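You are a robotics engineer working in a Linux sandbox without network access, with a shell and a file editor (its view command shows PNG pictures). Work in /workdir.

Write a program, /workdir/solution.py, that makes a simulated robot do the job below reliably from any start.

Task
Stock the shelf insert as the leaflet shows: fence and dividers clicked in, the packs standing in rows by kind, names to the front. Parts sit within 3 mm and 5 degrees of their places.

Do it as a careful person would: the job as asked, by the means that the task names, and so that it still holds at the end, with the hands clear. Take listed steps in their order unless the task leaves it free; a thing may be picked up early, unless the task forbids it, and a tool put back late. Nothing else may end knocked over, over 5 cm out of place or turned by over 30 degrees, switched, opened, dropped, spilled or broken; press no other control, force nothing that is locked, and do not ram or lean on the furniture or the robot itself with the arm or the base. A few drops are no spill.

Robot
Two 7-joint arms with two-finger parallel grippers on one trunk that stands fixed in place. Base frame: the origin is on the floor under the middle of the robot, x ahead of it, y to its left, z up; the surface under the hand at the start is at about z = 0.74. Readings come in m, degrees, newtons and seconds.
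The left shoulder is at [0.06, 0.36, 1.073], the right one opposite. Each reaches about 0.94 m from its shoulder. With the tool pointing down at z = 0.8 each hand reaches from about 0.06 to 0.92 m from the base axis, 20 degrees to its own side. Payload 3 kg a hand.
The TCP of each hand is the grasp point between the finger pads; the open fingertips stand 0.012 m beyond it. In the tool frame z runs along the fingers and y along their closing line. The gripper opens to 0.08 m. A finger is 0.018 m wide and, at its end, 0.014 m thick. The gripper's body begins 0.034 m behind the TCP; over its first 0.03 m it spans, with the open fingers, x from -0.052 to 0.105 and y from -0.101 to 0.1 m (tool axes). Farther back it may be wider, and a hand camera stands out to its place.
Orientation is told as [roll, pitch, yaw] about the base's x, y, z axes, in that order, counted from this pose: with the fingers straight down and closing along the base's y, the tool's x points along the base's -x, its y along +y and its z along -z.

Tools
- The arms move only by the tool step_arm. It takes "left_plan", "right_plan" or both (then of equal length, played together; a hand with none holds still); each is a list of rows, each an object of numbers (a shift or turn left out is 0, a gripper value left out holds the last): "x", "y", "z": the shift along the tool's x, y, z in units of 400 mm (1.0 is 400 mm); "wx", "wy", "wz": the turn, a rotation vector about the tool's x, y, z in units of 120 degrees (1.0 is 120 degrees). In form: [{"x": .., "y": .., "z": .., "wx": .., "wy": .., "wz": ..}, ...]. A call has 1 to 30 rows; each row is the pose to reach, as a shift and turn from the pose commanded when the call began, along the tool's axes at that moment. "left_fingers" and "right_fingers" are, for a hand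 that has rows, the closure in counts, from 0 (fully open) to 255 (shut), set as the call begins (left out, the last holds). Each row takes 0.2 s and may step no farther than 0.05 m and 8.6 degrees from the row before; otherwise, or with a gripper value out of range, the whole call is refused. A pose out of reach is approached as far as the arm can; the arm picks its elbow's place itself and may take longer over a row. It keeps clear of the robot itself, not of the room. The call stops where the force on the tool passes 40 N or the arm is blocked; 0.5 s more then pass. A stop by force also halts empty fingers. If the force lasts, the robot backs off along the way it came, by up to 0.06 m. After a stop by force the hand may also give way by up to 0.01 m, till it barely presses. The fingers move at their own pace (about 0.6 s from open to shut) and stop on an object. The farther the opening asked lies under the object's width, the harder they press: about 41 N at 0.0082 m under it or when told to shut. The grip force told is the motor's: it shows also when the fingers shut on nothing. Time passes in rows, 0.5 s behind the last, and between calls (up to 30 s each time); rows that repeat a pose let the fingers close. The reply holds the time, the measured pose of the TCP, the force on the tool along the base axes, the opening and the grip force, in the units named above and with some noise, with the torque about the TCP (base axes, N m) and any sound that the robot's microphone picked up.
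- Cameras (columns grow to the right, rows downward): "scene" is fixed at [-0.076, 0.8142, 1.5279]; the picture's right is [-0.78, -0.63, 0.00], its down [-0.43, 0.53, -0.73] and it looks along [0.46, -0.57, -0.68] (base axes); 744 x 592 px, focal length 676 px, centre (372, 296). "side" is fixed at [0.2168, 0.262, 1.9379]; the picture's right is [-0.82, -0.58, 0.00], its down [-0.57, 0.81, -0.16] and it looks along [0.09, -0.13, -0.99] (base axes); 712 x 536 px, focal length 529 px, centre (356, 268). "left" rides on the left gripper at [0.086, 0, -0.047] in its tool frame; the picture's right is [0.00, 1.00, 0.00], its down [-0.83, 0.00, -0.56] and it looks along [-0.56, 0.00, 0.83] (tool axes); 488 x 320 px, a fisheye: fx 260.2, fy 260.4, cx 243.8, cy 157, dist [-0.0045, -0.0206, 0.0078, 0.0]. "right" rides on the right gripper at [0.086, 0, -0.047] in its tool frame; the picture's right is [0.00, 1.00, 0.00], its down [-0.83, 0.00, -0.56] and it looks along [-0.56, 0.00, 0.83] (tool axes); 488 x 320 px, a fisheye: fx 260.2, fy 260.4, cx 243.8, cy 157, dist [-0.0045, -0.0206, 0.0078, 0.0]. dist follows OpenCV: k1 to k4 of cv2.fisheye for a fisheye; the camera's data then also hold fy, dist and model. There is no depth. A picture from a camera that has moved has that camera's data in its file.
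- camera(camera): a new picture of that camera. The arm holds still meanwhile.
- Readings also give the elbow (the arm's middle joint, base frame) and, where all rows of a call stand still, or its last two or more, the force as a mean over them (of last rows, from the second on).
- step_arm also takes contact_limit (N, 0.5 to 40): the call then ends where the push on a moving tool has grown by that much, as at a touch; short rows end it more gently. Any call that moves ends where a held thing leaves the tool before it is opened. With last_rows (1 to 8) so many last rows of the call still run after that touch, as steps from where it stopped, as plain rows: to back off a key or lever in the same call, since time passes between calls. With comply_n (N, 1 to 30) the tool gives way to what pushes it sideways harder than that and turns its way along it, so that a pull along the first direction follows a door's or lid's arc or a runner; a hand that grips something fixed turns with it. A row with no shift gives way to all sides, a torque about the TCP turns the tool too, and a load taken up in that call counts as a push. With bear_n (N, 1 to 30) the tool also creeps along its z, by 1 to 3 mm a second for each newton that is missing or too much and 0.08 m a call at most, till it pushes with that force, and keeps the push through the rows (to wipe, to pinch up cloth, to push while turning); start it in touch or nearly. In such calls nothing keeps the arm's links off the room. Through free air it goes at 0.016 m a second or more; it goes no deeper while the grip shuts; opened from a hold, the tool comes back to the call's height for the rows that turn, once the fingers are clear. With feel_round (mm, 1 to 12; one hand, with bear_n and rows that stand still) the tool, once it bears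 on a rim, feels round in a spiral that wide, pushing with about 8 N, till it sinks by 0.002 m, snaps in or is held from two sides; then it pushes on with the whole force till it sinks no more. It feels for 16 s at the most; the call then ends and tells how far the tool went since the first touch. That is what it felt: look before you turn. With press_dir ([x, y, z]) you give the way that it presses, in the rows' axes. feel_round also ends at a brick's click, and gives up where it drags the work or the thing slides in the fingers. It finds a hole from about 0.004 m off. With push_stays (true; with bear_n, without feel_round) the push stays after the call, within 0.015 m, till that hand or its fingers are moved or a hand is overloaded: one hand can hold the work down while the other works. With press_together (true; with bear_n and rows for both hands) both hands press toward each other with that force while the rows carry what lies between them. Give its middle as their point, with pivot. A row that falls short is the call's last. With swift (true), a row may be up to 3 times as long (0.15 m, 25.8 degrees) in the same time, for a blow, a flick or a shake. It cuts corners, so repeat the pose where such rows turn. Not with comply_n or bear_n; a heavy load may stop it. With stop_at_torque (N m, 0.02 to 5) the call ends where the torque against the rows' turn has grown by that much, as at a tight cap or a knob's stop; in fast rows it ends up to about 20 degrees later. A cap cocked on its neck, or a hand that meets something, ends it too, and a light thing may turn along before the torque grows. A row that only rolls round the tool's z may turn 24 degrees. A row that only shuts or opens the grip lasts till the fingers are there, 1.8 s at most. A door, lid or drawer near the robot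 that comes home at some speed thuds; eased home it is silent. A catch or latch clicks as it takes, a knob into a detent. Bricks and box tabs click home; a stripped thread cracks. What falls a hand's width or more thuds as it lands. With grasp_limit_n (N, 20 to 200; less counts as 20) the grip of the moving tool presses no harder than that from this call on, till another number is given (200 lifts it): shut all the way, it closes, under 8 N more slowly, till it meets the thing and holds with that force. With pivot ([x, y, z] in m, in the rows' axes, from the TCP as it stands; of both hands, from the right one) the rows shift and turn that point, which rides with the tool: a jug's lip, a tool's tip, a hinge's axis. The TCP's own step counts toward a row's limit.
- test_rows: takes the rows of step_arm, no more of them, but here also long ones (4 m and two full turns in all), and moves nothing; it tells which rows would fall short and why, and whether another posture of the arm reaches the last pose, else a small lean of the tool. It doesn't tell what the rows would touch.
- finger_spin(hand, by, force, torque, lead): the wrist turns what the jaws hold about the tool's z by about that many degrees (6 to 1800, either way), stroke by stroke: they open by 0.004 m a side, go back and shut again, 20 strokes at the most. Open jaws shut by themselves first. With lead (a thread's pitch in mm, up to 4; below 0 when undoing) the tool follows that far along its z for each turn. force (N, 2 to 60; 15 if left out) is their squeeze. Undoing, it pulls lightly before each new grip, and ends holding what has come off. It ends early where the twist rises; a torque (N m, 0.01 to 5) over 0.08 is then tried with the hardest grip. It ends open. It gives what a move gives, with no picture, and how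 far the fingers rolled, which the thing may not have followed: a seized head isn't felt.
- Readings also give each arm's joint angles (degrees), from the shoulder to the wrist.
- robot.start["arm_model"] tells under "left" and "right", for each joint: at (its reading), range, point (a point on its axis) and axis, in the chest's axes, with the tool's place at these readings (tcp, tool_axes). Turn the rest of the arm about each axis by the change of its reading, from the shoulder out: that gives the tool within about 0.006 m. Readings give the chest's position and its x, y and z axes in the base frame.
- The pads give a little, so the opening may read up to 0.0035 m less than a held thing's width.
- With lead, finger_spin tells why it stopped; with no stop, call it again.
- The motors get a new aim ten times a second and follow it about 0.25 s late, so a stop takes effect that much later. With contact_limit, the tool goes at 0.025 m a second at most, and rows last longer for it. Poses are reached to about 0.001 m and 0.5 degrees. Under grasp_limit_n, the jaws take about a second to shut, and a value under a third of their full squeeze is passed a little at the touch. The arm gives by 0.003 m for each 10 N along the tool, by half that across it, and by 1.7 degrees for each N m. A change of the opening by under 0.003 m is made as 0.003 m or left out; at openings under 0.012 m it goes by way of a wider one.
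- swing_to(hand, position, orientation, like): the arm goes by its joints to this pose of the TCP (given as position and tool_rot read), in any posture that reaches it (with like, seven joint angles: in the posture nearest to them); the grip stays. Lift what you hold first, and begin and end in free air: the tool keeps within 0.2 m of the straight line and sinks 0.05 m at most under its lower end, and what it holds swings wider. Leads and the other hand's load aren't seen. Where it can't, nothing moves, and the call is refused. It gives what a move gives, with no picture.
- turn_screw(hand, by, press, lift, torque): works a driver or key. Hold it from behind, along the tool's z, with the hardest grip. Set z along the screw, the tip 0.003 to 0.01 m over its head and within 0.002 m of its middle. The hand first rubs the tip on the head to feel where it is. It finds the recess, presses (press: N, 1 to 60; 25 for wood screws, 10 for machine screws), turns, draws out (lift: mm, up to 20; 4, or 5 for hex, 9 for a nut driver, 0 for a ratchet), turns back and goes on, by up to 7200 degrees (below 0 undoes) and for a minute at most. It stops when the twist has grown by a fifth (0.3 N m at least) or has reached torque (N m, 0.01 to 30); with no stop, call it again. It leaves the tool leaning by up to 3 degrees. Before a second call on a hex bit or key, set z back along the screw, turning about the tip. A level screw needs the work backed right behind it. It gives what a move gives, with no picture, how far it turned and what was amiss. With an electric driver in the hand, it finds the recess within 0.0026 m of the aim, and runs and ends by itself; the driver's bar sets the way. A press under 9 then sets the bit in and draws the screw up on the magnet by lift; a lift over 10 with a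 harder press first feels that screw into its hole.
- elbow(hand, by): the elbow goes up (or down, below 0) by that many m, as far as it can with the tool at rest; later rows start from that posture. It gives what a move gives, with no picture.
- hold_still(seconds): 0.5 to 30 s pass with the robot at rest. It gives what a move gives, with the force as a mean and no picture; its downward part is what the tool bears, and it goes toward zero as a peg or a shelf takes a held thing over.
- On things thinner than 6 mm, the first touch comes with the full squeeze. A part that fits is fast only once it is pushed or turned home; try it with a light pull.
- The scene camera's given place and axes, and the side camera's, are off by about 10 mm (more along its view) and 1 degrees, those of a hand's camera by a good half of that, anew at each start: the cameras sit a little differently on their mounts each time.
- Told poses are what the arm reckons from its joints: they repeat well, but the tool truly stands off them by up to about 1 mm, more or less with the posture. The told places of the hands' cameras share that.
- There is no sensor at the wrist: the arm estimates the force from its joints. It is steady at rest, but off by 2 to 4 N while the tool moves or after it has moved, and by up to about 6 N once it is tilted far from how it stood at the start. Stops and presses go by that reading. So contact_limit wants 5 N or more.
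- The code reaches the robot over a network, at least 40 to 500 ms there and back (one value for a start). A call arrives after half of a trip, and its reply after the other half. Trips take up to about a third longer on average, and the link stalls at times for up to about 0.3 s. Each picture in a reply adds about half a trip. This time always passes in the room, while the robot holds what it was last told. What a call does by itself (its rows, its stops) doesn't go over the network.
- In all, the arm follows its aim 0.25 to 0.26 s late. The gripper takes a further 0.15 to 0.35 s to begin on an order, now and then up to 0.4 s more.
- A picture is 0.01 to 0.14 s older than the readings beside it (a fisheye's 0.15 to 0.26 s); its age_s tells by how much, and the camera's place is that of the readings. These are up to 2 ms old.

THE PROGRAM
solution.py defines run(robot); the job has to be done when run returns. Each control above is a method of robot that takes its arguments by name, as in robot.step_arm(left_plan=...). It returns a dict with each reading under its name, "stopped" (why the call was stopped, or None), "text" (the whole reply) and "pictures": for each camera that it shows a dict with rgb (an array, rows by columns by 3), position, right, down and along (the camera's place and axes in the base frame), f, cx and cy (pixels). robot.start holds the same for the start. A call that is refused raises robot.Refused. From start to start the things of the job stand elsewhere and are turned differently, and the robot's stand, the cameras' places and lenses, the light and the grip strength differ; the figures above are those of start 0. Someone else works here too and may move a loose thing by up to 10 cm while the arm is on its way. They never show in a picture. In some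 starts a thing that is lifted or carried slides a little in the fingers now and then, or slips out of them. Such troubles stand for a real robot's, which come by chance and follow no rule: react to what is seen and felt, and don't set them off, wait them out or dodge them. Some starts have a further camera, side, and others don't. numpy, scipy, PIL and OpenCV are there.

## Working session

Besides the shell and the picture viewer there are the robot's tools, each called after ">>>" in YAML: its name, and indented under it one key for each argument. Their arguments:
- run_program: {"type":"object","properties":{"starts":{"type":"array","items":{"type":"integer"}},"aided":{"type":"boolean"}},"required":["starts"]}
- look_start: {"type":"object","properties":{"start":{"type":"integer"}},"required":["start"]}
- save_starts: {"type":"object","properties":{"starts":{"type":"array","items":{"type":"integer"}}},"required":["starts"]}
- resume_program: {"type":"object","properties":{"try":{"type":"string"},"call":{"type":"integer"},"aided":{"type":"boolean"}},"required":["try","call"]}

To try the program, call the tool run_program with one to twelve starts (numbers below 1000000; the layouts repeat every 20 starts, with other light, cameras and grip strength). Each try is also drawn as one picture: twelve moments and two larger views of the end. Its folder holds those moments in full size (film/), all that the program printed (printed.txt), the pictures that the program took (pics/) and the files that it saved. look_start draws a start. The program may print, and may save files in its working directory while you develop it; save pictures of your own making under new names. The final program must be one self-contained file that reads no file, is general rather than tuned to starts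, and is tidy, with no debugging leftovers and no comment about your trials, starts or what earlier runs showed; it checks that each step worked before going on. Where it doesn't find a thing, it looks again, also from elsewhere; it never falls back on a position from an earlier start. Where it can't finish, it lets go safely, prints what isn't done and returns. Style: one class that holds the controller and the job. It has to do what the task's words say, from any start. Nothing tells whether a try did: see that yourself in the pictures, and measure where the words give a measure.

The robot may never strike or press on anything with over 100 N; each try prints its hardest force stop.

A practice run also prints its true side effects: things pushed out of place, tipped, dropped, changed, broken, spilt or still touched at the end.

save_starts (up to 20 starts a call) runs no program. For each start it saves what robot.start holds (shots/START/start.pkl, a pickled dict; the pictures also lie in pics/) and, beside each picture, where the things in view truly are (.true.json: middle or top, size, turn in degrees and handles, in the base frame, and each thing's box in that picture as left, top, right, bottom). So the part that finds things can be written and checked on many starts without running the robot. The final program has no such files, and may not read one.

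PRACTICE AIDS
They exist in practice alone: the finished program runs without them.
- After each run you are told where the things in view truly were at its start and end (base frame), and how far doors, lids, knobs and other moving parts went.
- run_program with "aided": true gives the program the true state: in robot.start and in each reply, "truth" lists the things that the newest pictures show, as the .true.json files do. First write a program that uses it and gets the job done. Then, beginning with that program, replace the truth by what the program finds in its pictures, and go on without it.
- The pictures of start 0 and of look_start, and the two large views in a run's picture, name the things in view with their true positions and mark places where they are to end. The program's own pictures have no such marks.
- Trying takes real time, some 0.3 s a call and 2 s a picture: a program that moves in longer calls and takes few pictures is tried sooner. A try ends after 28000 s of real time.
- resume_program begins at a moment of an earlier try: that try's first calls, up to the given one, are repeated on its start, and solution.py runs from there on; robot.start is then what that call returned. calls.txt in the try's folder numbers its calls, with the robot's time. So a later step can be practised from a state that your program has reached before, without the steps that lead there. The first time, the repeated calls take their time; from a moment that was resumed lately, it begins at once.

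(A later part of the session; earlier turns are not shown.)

View /workdir/v/m.png

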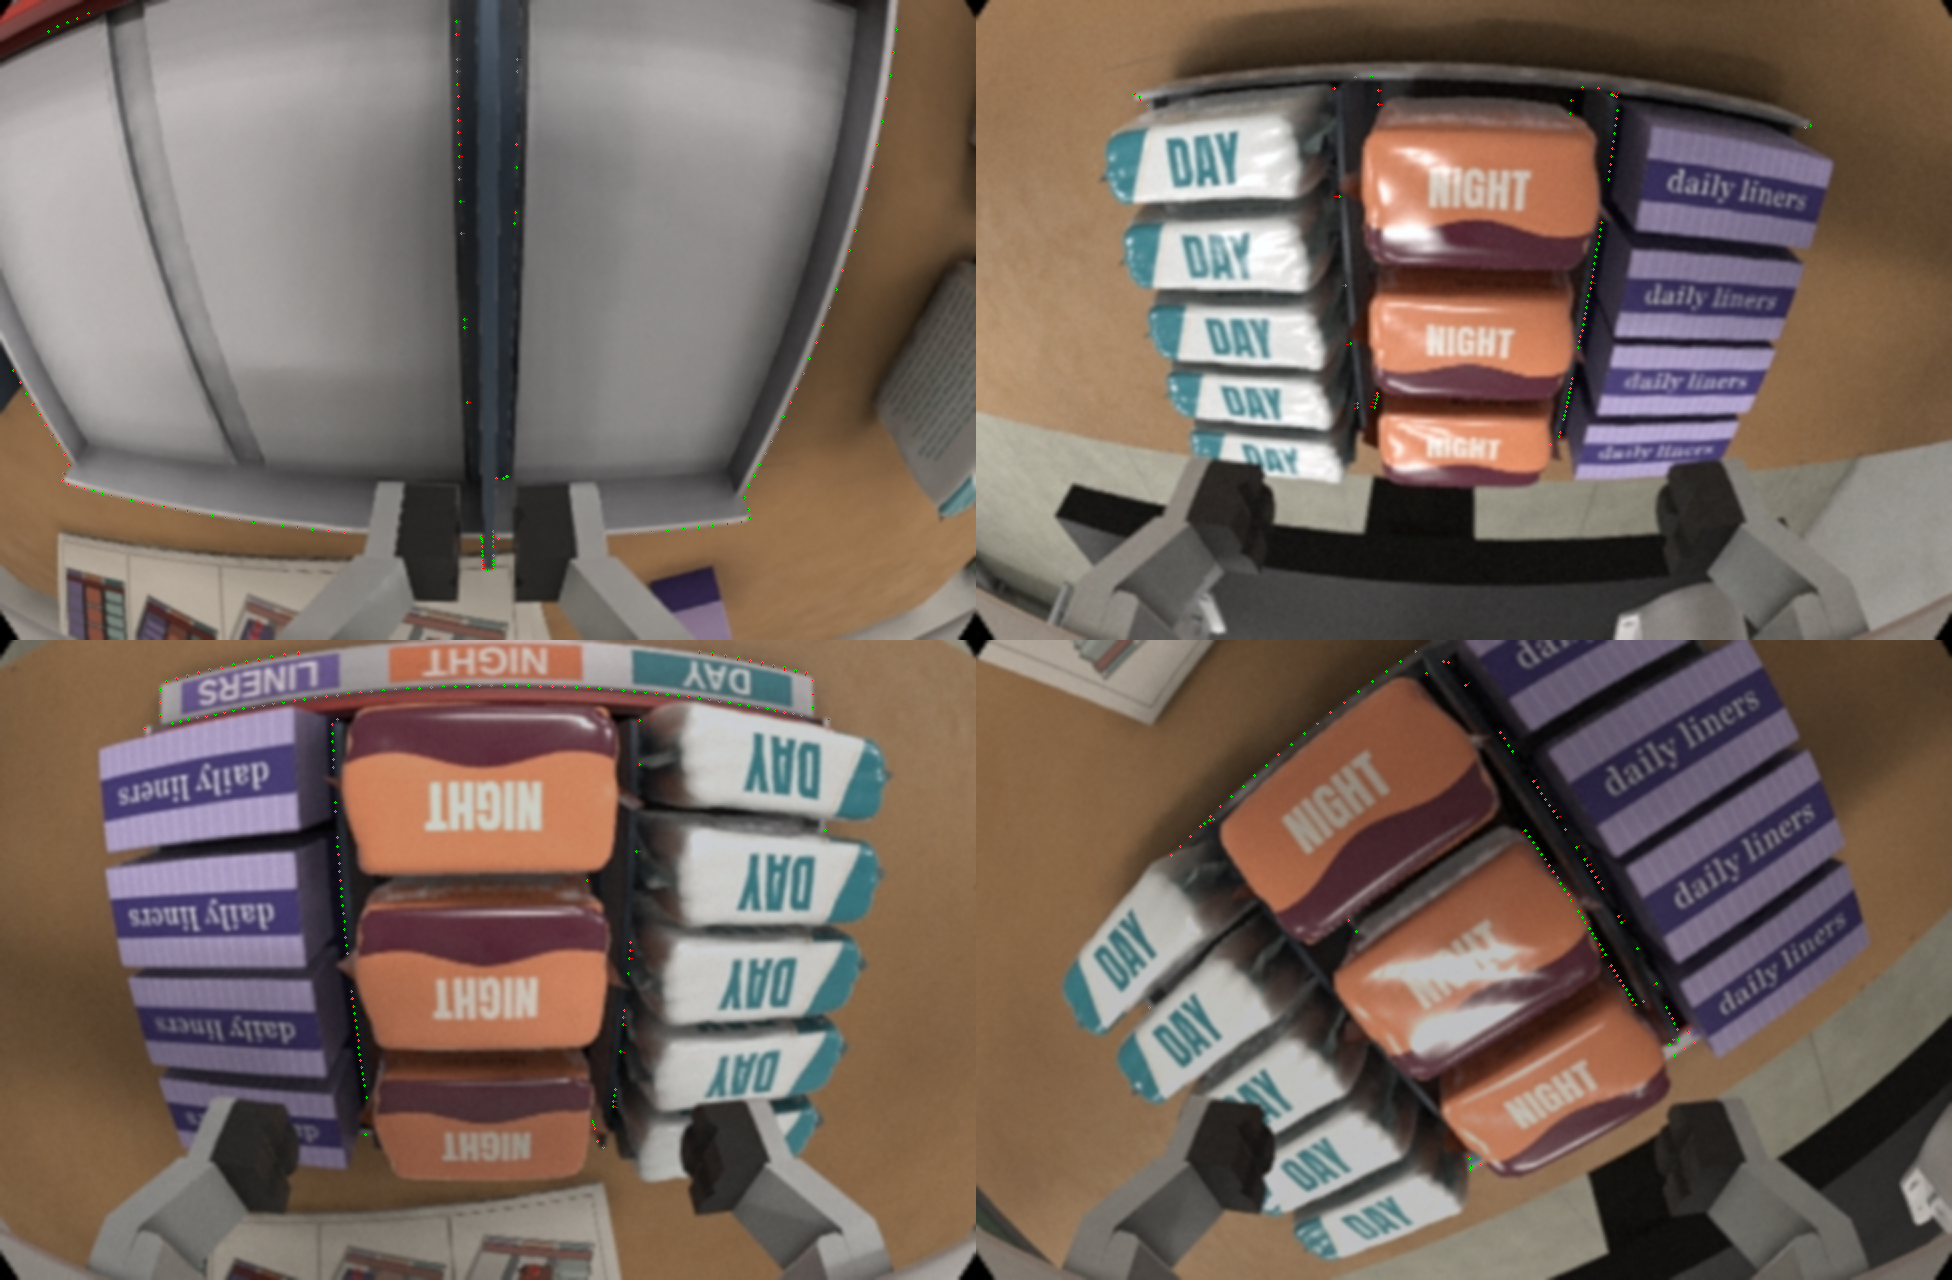

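```bash
cd /workdir && wc -l src/*.py && cat src/a_head.py src/b_geom.py
```

```text
  137 src/a_head.py
  182 src/b_geom.py
  404 src/c_see.py
  214 src/d_arm.py
  340 src/e_plan.py
  339 src/f_job.py
 1616 total
"""Stock the shelf insert: click in the fence and the dividers, then stand the packs in their lanes.

Every thing is described once, as coloured boxes with a print.  That description serves to find the
things in the hand cameras' pictures, to measure their poses and to keep the hands clear of them.
A pose is a 4 x 4 matrix.  A thing's x runs along its length, its front looks along -y, its z is up.
"""
from itertools import islice, product
from types import SimpleNamespace

import cv2
import numpy as np
from scipy import ndimage
from scipy.spatial import ConvexHull, cKDTree
from scipy.spatial.transform import Rotation

TABLE_Z = 0.74
SIDES = {'left': 1, 'right': -1}
SHOULDER = np.array((0.06, 0.36, 1.073))
PARKED_JOINTS = (-20, -30, 0, 125, 0, 80, -20)
DOWN = np.diag((-1.0, 1.0, -1.0, 1.0))  # the tool with its fingers straight down
TIP = 0.012  # how far the fingertips stand beyond the TCP
CAMERA_AT, CAMERA_TILT = (0.086, 0, -0.047), 34.2
SAFE_Z = TABLE_Z + 0.105  # nothing that stands on the table or in the insert, but the leaflet, is as high

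# Pictures for the first survey: the point looked at (y toward the hand's side), distance, tilt and yaw.
SURVEY = [((0.5, 0.55), 0.42, 25, 80), ((0.5, 0.33), 0.42, 25, 80), ((0.45, 0.45), 0.42, 15, 0),
          ((0.68, 0.3), 0.44, 28, 0), ((0.5, 0.5), 0.42, 15, -90), ((0.5, 0.25), 0.42, 15, -90),
          ((0.55, 0), 0.42, 15, -90), ((0.5, 0), 0.42, 20, 0)]
# Pictures of the insert that calibrate a hand's camera: distance, tilt and yaw.
ORBIT = [(0.3, 20, 45), (0.26, 45, 0), (0.3, 5, 0), (0.25, 34, -45), (0.26, 34, -90), (0.3, 10, -90), (0.28, 45, -135)]

STEPS = ('fence', 'divider', 'day', 'night', 'liner')
BLADES, SOFT = ('fence', 'divider'), ('day', 'night')
COUNTS = {'fence': 1, 'liner': 4, 'night': 3, 'day': 5, 'divider': 2}

# Colours as lit from above.  'any' stands for what cannot be foretold.
COLOURS = {
    'table': (130, 99, 69), 'white': (210, 208, 202), 'teal': (86, 128, 132), 'slate': (64, 70, 80),
    'orange': (212, 132, 94), 'maroon': (102, 59, 64), 'lilac': (172, 157, 188), 'indigo': (80, 66, 116),
    'red': (138, 50, 42), 'any': (1, 255, 1),
}
ANY = len(COLOURS) - 1
FADED = 0.6  # how far the colour around a print passes for the print's own, as in glare or from afar

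TONE_WEIGHTS = (1, 1, 0.4)
EDGE_SHARES = {'day': 0.42, 'night': 0.33}  # soft packs keep less closely to their model's edges

FLOOR, GROOVE = 0.014, 0.008  # heights of the insert's floor and grooves
BLADE, FOOT = 0.004, 0.006  # thicknesses of the blade and the foot of fence and dividers
HOVER = 0.05  # how far back from a grip the hand takes its last look
RELEASE = 0.006  # how much wider than a thing the fingers open to let it go
LEANS = (0, *range(-2, -13, -1), *range(3, 13, 3))  # degrees by which a pack may lean forward as it is set down
# In m and degrees: a pack is at its place; it is as close to it as the task asks; it needs no correction.
NEARLY, ALLOWED, EXACTLY = (0.012, 12), (0.003, 5), (0.0019, 3.2)
PRESS, LOST_MOTION = 0.0048, 0.001  # to slide a pack: how far the fingers press into it, and go beyond its place
SLIDING_GAP = 0.03  # how far apart the fingers are then
HANDOVER_AT = (0.52, 0, 1.05)
ROUNDS = 110  # how many steps the job may take
# Shifts, along and across, that are tried in turn when a fence or divider does not go into its groove.
SEARCH = [(0, 0), (0.0015, 0), (-0.0015, 0), (0, 0.0015), (0, -0.0015), (0.003, 0), (-0.003, 0)]

# The lanes: offset along the insert's x and distance from pack to pack.
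LANES = {'day': (-0.114, 0.0411), 'night': (0, 0.0672), 'liner': (0.114, 0.0512)}

# How freely a thing may move along x, y, z and about them.
FREE, LEVEL = np.ones(6), np.array((1, 1, 0, 0, 0, 1))

# The room that a finger, from its pad, and the rest of the hand take up: boxes in the tool's axes, in mm.
FINGER = [(-9, 9, 0, 14.5, 8, 12), (-9, 9, 0, 16.5, 3, 8), (-9, 9, 0, 18.5, -2, 3), (-9, 9, 0, 20, -6, -2),
          (-11, 11, 2, 26, -34, -6)]
BODY = [(-52, 105, -101, 101, -110, -34), (-65, 65, -65, 65, -300, -110)]

# Boxes of each kind of thing: colour, (x from, to, y from, to, z from, to) and bevel, in mm.
SHAPES = {
    'insert': [('white', (-173, 173, -124.5, 124.5, 0, 8), 0), ('white', (-173, 173, -124.5, -101.5, 0, 14), 0),
               ('white', (-173, 173, 120.5, 124.5, 0, 42), 0), ('white', (-173, -169, -101.5, 124.5, 0, 30), 0),
               ('white', (169, 173, -101.5, 124.5, 0, 30), 0), ('white', (-169, -66.5, -82.5, 121, 0, 14), 0),
               ('white', (-48, 48, -82.5, 121, 0, 14), 0), ('white', (66.5, 169, -82.5, 121, 0, 14), 0)],
    'leaflet': [('white', (-210, 210, -77, 77, -133, 133), 0)],  # a wedge: its front leans back
    'fence': [('red', (-168, 168, -2, 2, -18, 18), 0), ('red', (-168, 168, -8, 8, -18, -12), 0)],
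    'divider': [('slate', (-100.5, 100.5, -2, 2, -26, 26), 0), ('slate', (-100.5, 100.5, -8, 8, -26, -20), 0)],
    'day': [('white', (-45.5, 45.5, -17, 17, -39.5, 39.5), (4, 3, 2))],
    'night': [('orange', (-44, 44, -27.5, 27.5, -39.5, 39.5), (4, 3, 2))],
    'liner': [('lilac', (-47, 47, -22.5, 22.5, -34, 34), 0)],
    'finger': [('any', (-11, 11, -1, 16, -8, 13), 0), ('any', (-12, 12, 4, 28, -40, -6), 0)],
    'hand': [('any', box, 0) for box in BODY],
}

# A face's outward normal and the two directions, right and up, in which its print is given.
FACES = {'top': ((0, 0, 1), (1, 0, 0), (0, 1, 0)), 'bottom': ((0, 0, -1), (1, 0, 0), (0, -1, 0)),
         'front': ((0, -1, 0), (1, 0, 0), (0, 0, 1)), 'back': ((0, 1, 0), (-1, 0, 0), (0, 0, 1)),
         'left': ((-1, 0, 0), (0, -1, 0), (0, 0, 1)), 'right': ((1, 0, 0), (0, 1, 0), (0, 0, 1))}

# Outlines of the letters, each of height 1: x0, y0, x1, y1, ...; a second outline is a hole.
LETTERS = {
    'D': [(0, 0, .32, 0, .45, .06, .5, .2, .5, .8, .45, .94, .32, 1, 0, 1), (.2, .18, .3, .18, .3, .82, .2, .82)],
    'A': [(0, 0, .2, 0, .22, .24, .33, .24, .35, 0, .55, 0, .45, 1, .1, 1)],
    'Y': [(.16, 0, .36, 0, .36, .38, .52, 1, .33, 1, .26, .7, .19, 1, 0, 1, .16, .38)],
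    'N': [(0, 0, .5, 0, .5, 1, 0, 1)],
    'I': [(0, 0, .19, 0, .19, 1, 0, 1)],
    'G': [(.1, 0, .5, 0, .5, .88, .38, 1, .12, 1, 0, .85, 0, .12)],
    'H': [(0, 0, .19, 0, .19, .43, .31, .43, .31, 0, .5, 0, .5, 1, .31, 1, .31, .6, .19, .6, .19, 1, 0, 1)],
    'T': [(.13, 0, .32, 0, .32, .82, .45, .82, .45, 1, 0, 1, 0, .82, .13, .82)],
}

# Prints, in mm: face, colour and an outline, a rectangle (left, bottom, right, top) or a word with its rectangle.
PRINTS = {
    'insert': [('top', 'teal', (-158.8, -122.5, -69.2, -104.5)), ('top', 'orange', (-44.8, -122.5, 44.8, -104.5)),
               ('top', 'indigo', (69.2, -122.5, 158.8, -104.5))],
    'day': [('top', 'teal', (-60, -20, -35, -20, -16.7, 20, -60, 20)), ('top', 'teal', (-9.8, -10, 23.3, 10.8), 'DAY'),
            ('front', 'teal', (-60, -45, -34, -45, -16, 45, -60, 45)), ('front', 'teal', (-11.3, 7.5, 27.6, 32), 'DAY')],
    'night': [('top', 'white', (-18.5, -1.8, 18.5, 14), 'NIGHT'), ('front', 'white', (-25, -2.4, 25.5, 19.5), 'NIGHT'),
              ('top', 'maroon', (-50, -35, 50, -35, 50, -8, 39, -11, 30, -12, 20, -10.5, 8, -7, 0, -6.2, -8, -7,
                                 -20, -10.5, -30, -12, -39, -11, -50, -8)),
              ('front', 'maroon', (-50, -45, 50, -45, 50, -12, 39, -14.5, 30, -16, 20, -14.3, 8, -10, 0, -8.7, -8, -10,
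                                   -20, -14.3, -30, -16, -39, -14.5, -50, -12)),
              ('left', 'maroon', (-35, -45, 35, -12)), ('right', 'maroon', (-35, -45, 35, -12))],
    'liner': [('top', 'indigo', (-50, -9, 50, 9)), ('front', 'indigo', (-50, -40, 50, -6.8)),
              ('left', 'indigo', (-30, -40, 30, -6.8)), ('right', 'indigo', (-30, -40, 30, -6.8))],
}


class Stocker:
    """The controller of the two arms and the job."""

    def __init__(self, robot):
        self.robot, self.reading, self.heard = robot, robot.start, ''
        self.random = np.random.default_rng(0)
        self.palette = np.float32(list(COLOURS.values()))
        self.models = {kind: self.build_model(boxes, PRINTS.get(kind, ()), kind == 'leaflet')
                       for kind, boxes in SHAPES.items()}
        self.finger_skin = np.vstack([self.skin(box, 4) for box in FINGER])
        self.body_skin = np.vstack([self.skin(box, spacing) for box, spacing in zip(BODY, (9, 16))])
        self.mount, self.footing, self.balance = dict.fromkeys(SIDES, np.eye(4)), dict.fromkeys(SIDES, np.eye(4)), {}
        self.table, self.things, self.last_seen = None, [], np.array((0.5, 0, TABLE_Z))
        self.held, self.parked, self.searched, self.inspected, self.setbacks = None, set(), True, False, 0

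    # ------------------------------------------------------------------ geometry

    @staticmethod
    def pose(at=(0, 0, 0), turn=(0, 0, 0)):
        """The pose at a point, turned by so many degrees about x, then y, then z."""
        out = np.eye(4)
        out[:3, :3] = Rotation.from_euler('xyz', turn, degrees=True).as_matrix()
        out[:3, 3] = at
        return out

    @staticmethod
    def nudged(pose, step):
        """The pose shifted by step[:3] and turned about its origin by the rotation vector step[3:]."""
        out = pose.copy()
        out[:3, :3] = cv2.Rodrigues(np.array(step[3:], float))[0] @ pose[:3, :3]
        out[:3, 3] += step[:3]
        return out

    def raised(self, pose, by):
        return self.nudged(pose, (0, 0, by, 0, 0, 0))

    @staticmethod
    def between(start, end):
        """The step that nudges one pose into another."""
        return np.r_[end[:3, 3] - start[:3, 3], Rotation.from_matrix(end[:3, :3] @ start[:3, :3].T).as_rotvec()]

    @staticmethod
    def apply(pose, points):
        return points @ pose[:3, :3].T + pose[:3, 3]

    @staticmethod
    def unit(vectors):
        return vectors / (np.linalg.norm(vectors, axis=-1, keepdims=True) + 1e-12)

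    @staticmethod
    def outlines(numbers, word=None):
        """The outlines of one entry of PRINTS, each with whether it is a hole."""
        points = np.reshape(numbers, (-1, 2)) / 1000
        if len(points) > 2:
            return [(points, False)]
        low, high = points
        if word is None:
            return [(np.array([low, (high[0], low[1]), high, (low[0], high[1])]), False)]
        out, width = [], 0
        for letter in word:
            shapes = [np.reshape(shape, (-1, 2)) + (width, 0) for shape in LETTERS[letter]]
            out += [(shape, index > 0) for index, shape in enumerate(shapes)]
            width = shapes[0][:, 0].max() + (0.01 if letter == 'A' else 0.07)
        return [(low + shape / (width - 0.07, 1) * (high - low), hole) for shape, hole in out]

    def build_model(self, boxes, prints, wedge):
        """Planes, print maps, edge points and coloured surface points of a thing."""
        names = list(COLOURS)
        model = SimpleNamespace(parts=[], prints={}, base=names.index(boxes[0][0]))
        segments, corners = [], []
        for colour, box, bevel in boxes:
            points = np.array(list(product(*np.reshape(box, (3, 2))))) / 1000
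            inward = -np.sign(points - points.mean(0)) * bevel / 1000
            points = np.unique(np.vstack([points + inward * (1 - axis) for axis in np.eye(3)]), axis=0)
            points = points[(points[:, 1] > 0) | (points[:, 2] < 0)] if wedge else points
            hull = ConvexHull(points)
            model.parts.append((np.unique(hull.equations.round(7) + 0.0, axis=0), names.index(colour)))
            corners.append(points)
            for one, others in enumerate(hull.neighbors):
                segments += [points[np.intersect1d(hull.simplices[one], hull.simplices[other])] for other in others
                             if other > one and not np.allclose(hull.equations[one], hull.equations[other])]
        model.corners = np.vstack(corners)
        model.low, model.high = model.corners.min(0), model.corners.max(0)
        model.radius = np.linalg.norm(model.corners, axis=1).max()
        hull = ConvexHull(model.corners)
        sides, side = np.unique(hull.equations[:, :3].round(5) + 0.0, axis=0, return_inverse=True)
        spans = np.diff(model.corners[hull.simplices], axis=1)
        areas = np.bincount(side.ravel(), np.linalg.norm(np.cross(spans[:, 0], spans[:, 1]), axis=1))
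        model.soles = self.unit(sides[areas > 0.22 * areas.max()])  # outward normals of the sides that it can rest on
        spacing = max(0.003, model.radius / 30)

        def along(pairs):
            spans = [(a, b, int(np.linalg.norm(b - a) / spacing + 0.6)) for a, b in pairs]
            return np.array([np.r_[a + (b - a) * (i + 0.5) / n, self.unit(b - a)] for a, b, n in spans for i in range(n)])

        edges = [along(segments)]
        for face, colour, *outline in prints:
            normal, right, up = np.array(FACES[face], float)
            sheet = model.prints.setdefault(face, np.full((720, 720), 255, np.uint8))
            for shape, hole in self.outlines(*outline):
                cv2.fillPoly(sheet, [np.int32((shape * 2000 + 360) * 16)], 255 if hole else names.index(colour), shift=4)
                ring = shape @ (right, up) + normal
                rim = along(zip(ring, np.roll(ring, 1, 0)))
                depth, facing, _ = self.hit(model, rim[:, :3], np.tile(-normal, (len(rim), 1)))
                rim[:, :3] -= normal * np.minimum(depth, 2)[:, None]
                edges.append(rim[facing @ normal > 0.9])
        model.edges = np.vstack(edges)

        surface = []
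        cell = max(0.004, np.sqrt(np.prod(np.sort(model.high - model.low)[1:]) / 400))
        for normal, right, up in np.array(list(FACES.values()), float):
            ticks = []
            for axis in right, up:
                first, last = sorted((model.low @ axis, model.high @ axis))
                count = int((last - first) / cell) | 1
                ticks.append(first + (last - first) * (np.arange(count) + 0.5) / count)
            origins = np.array(list(product(*ticks))) @ (right, up) + normal
            depth, facing, colour = self.hit(model, origins, np.tile(-normal, (len(origins), 1)))
            met = np.isfinite(depth)
            surface.append(np.c_[origins[met] - normal * depth[met, None], facing[met], colour[met]])
        surface = self.random.permutation(np.vstack(surface))
        model.points, model.normals, model.tints = surface[:, :3], surface[:, 3:6], surface[:, 6].astype(int)
        return model

    @staticmethod
    def hit(model, origin, rays):
        """Where rays, given in a model's own axes, meet it: distance, surface normal and colour."""
        depth, normal, colour = np.full(len(rays), np.inf), np.zeros((len(rays), 3)), np.zeros(len(rays), int)
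        for planes, tint in model.parts:
            slope = rays @ planes[:, :3].T + 1e-12
            reach = -(origin @ planes[:, :3].T + planes[:, 3]) / slope
            entries = np.where(slope < 0, reach, -np.inf)
            enter = entries.max(1)
            nearer = (enter < np.where(slope > 0, reach, np.inf).min(1)) & (enter > 0) & (enter < depth)
            depth[nearer], normal[nearer], colour[nearer] = enter[nearer], planes[entries[nearer].argmax(1), :3], tint
        for face, sheet in model.prints.items():
            outward, right, up = FACES[face]
            on = np.flatnonzero(normal @ outward > 0.7)
            spots = np.broadcast_to(origin, rays.shape)[on] + rays[on] * depth[on, None]
            ink = sheet[np.int32(spots @ up * 2000 + 360.5), np.int32(spots @ right * 2000 + 360.5)]
            colour[on[ink < 255]] = ink[ink < 255]
        return depth, normal, colour

    def trace(self, eye, rays, things):
        """What rays from a point meet first: distance, index of the thing (-1: the table), upward facing and colour."""
        depth = (eye[2] - TABLE_Z) / np.maximum(-rays[:, 2], 1e-3)
        which, upward, colour = np.full(len(rays), -1), np.ones(len(rays)), np.zeros(len(rays), int)
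        for index, thing in enumerate(things):
            offset, axes = thing.pose[:3, 3] - eye, thing.pose[:3, :3]
            gap = offset @ offset - thing.model.radius ** 2
            near = np.flatnonzero(rays @ offset > (np.sqrt(gap) if gap > 0 else -np.inf))
            if len(near):
                distance, normal, tint = self.hit(thing.model, -offset @ axes, rays[near] @ axes)
                first = distance < depth[near]
                near = near[first]
                depth[near], which[near], colour[near] = distance[first], index, tint[first]
                upward[near] = normal[first] @ axes[2]
        return depth, which, upward, colour

    def clearance(self, points, things):
        """How far each point stays from the table and from the things."""
        gap = points[:, 2] - TABLE_Z
        for thing in things:
            local = (points - thing.pose[:3, 3]) @ thing.pose[:3, :3]
            near = np.flatnonzero(((local > thing.model.low - 0.04) & (local < thing.model.high + 0.04)).all(1))
            for planes, _ in thing.model.parts:
                gap[near] = np.minimum(gap[near], (local[near] @ planes[:, :3].T + planes[:, 3]).max(1))
        return gap

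    # ------------------------------------------------------------------ cameras

    def camera(self, view):
        """The pose from which a view was taken, with the measured errors of the arm and of the camera's mount."""
        return self.footing[view.hand] @ view.told @ self.mount[view.hand]

    @staticmethod
    def project(lens, points):
        """Pixels of points given in the axes of a fisheye camera."""
        radius = np.hypot(points[..., 0], points[..., 1]) + 1e-9
        angle = np.minimum(np.arctan2(radius, points[..., 2]), 1.4)
        k, square = lens['dist'], angle * angle
        scale = angle * (1 + square * (k[0] + square * (k[1] + square * (k[2] + square * k[3])))) / radius
        return np.stack([points[..., 0] * scale * lens['f'] + lens['cx'],
                         points[..., 1] * scale * lens['fy'] + lens['cy']], -1)

    def pixels(self, view, points):
        return self.project(view.lens, self.apply(np.linalg.inv(self.camera(view)), points))

    def rays(self, view, pixels):
        """Directions, in the base frame, in which pixels look."""
        lens, k = view.lens, view.lens['dist']
        flat = (pixels - (lens['cx'], lens['cy'])) / (lens['f'], lens['fy'])
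        angle = radius = np.linalg.norm(flat, axis=1)
        for _ in range(4):
            angle = radius / np.polyval([*k[::-1], 1], angle * angle)
        return np.c_[self.unit(flat) * np.sin(angle)[:, None], np.cos(angle)] @ self.camera(view)[:3, :3].T
```

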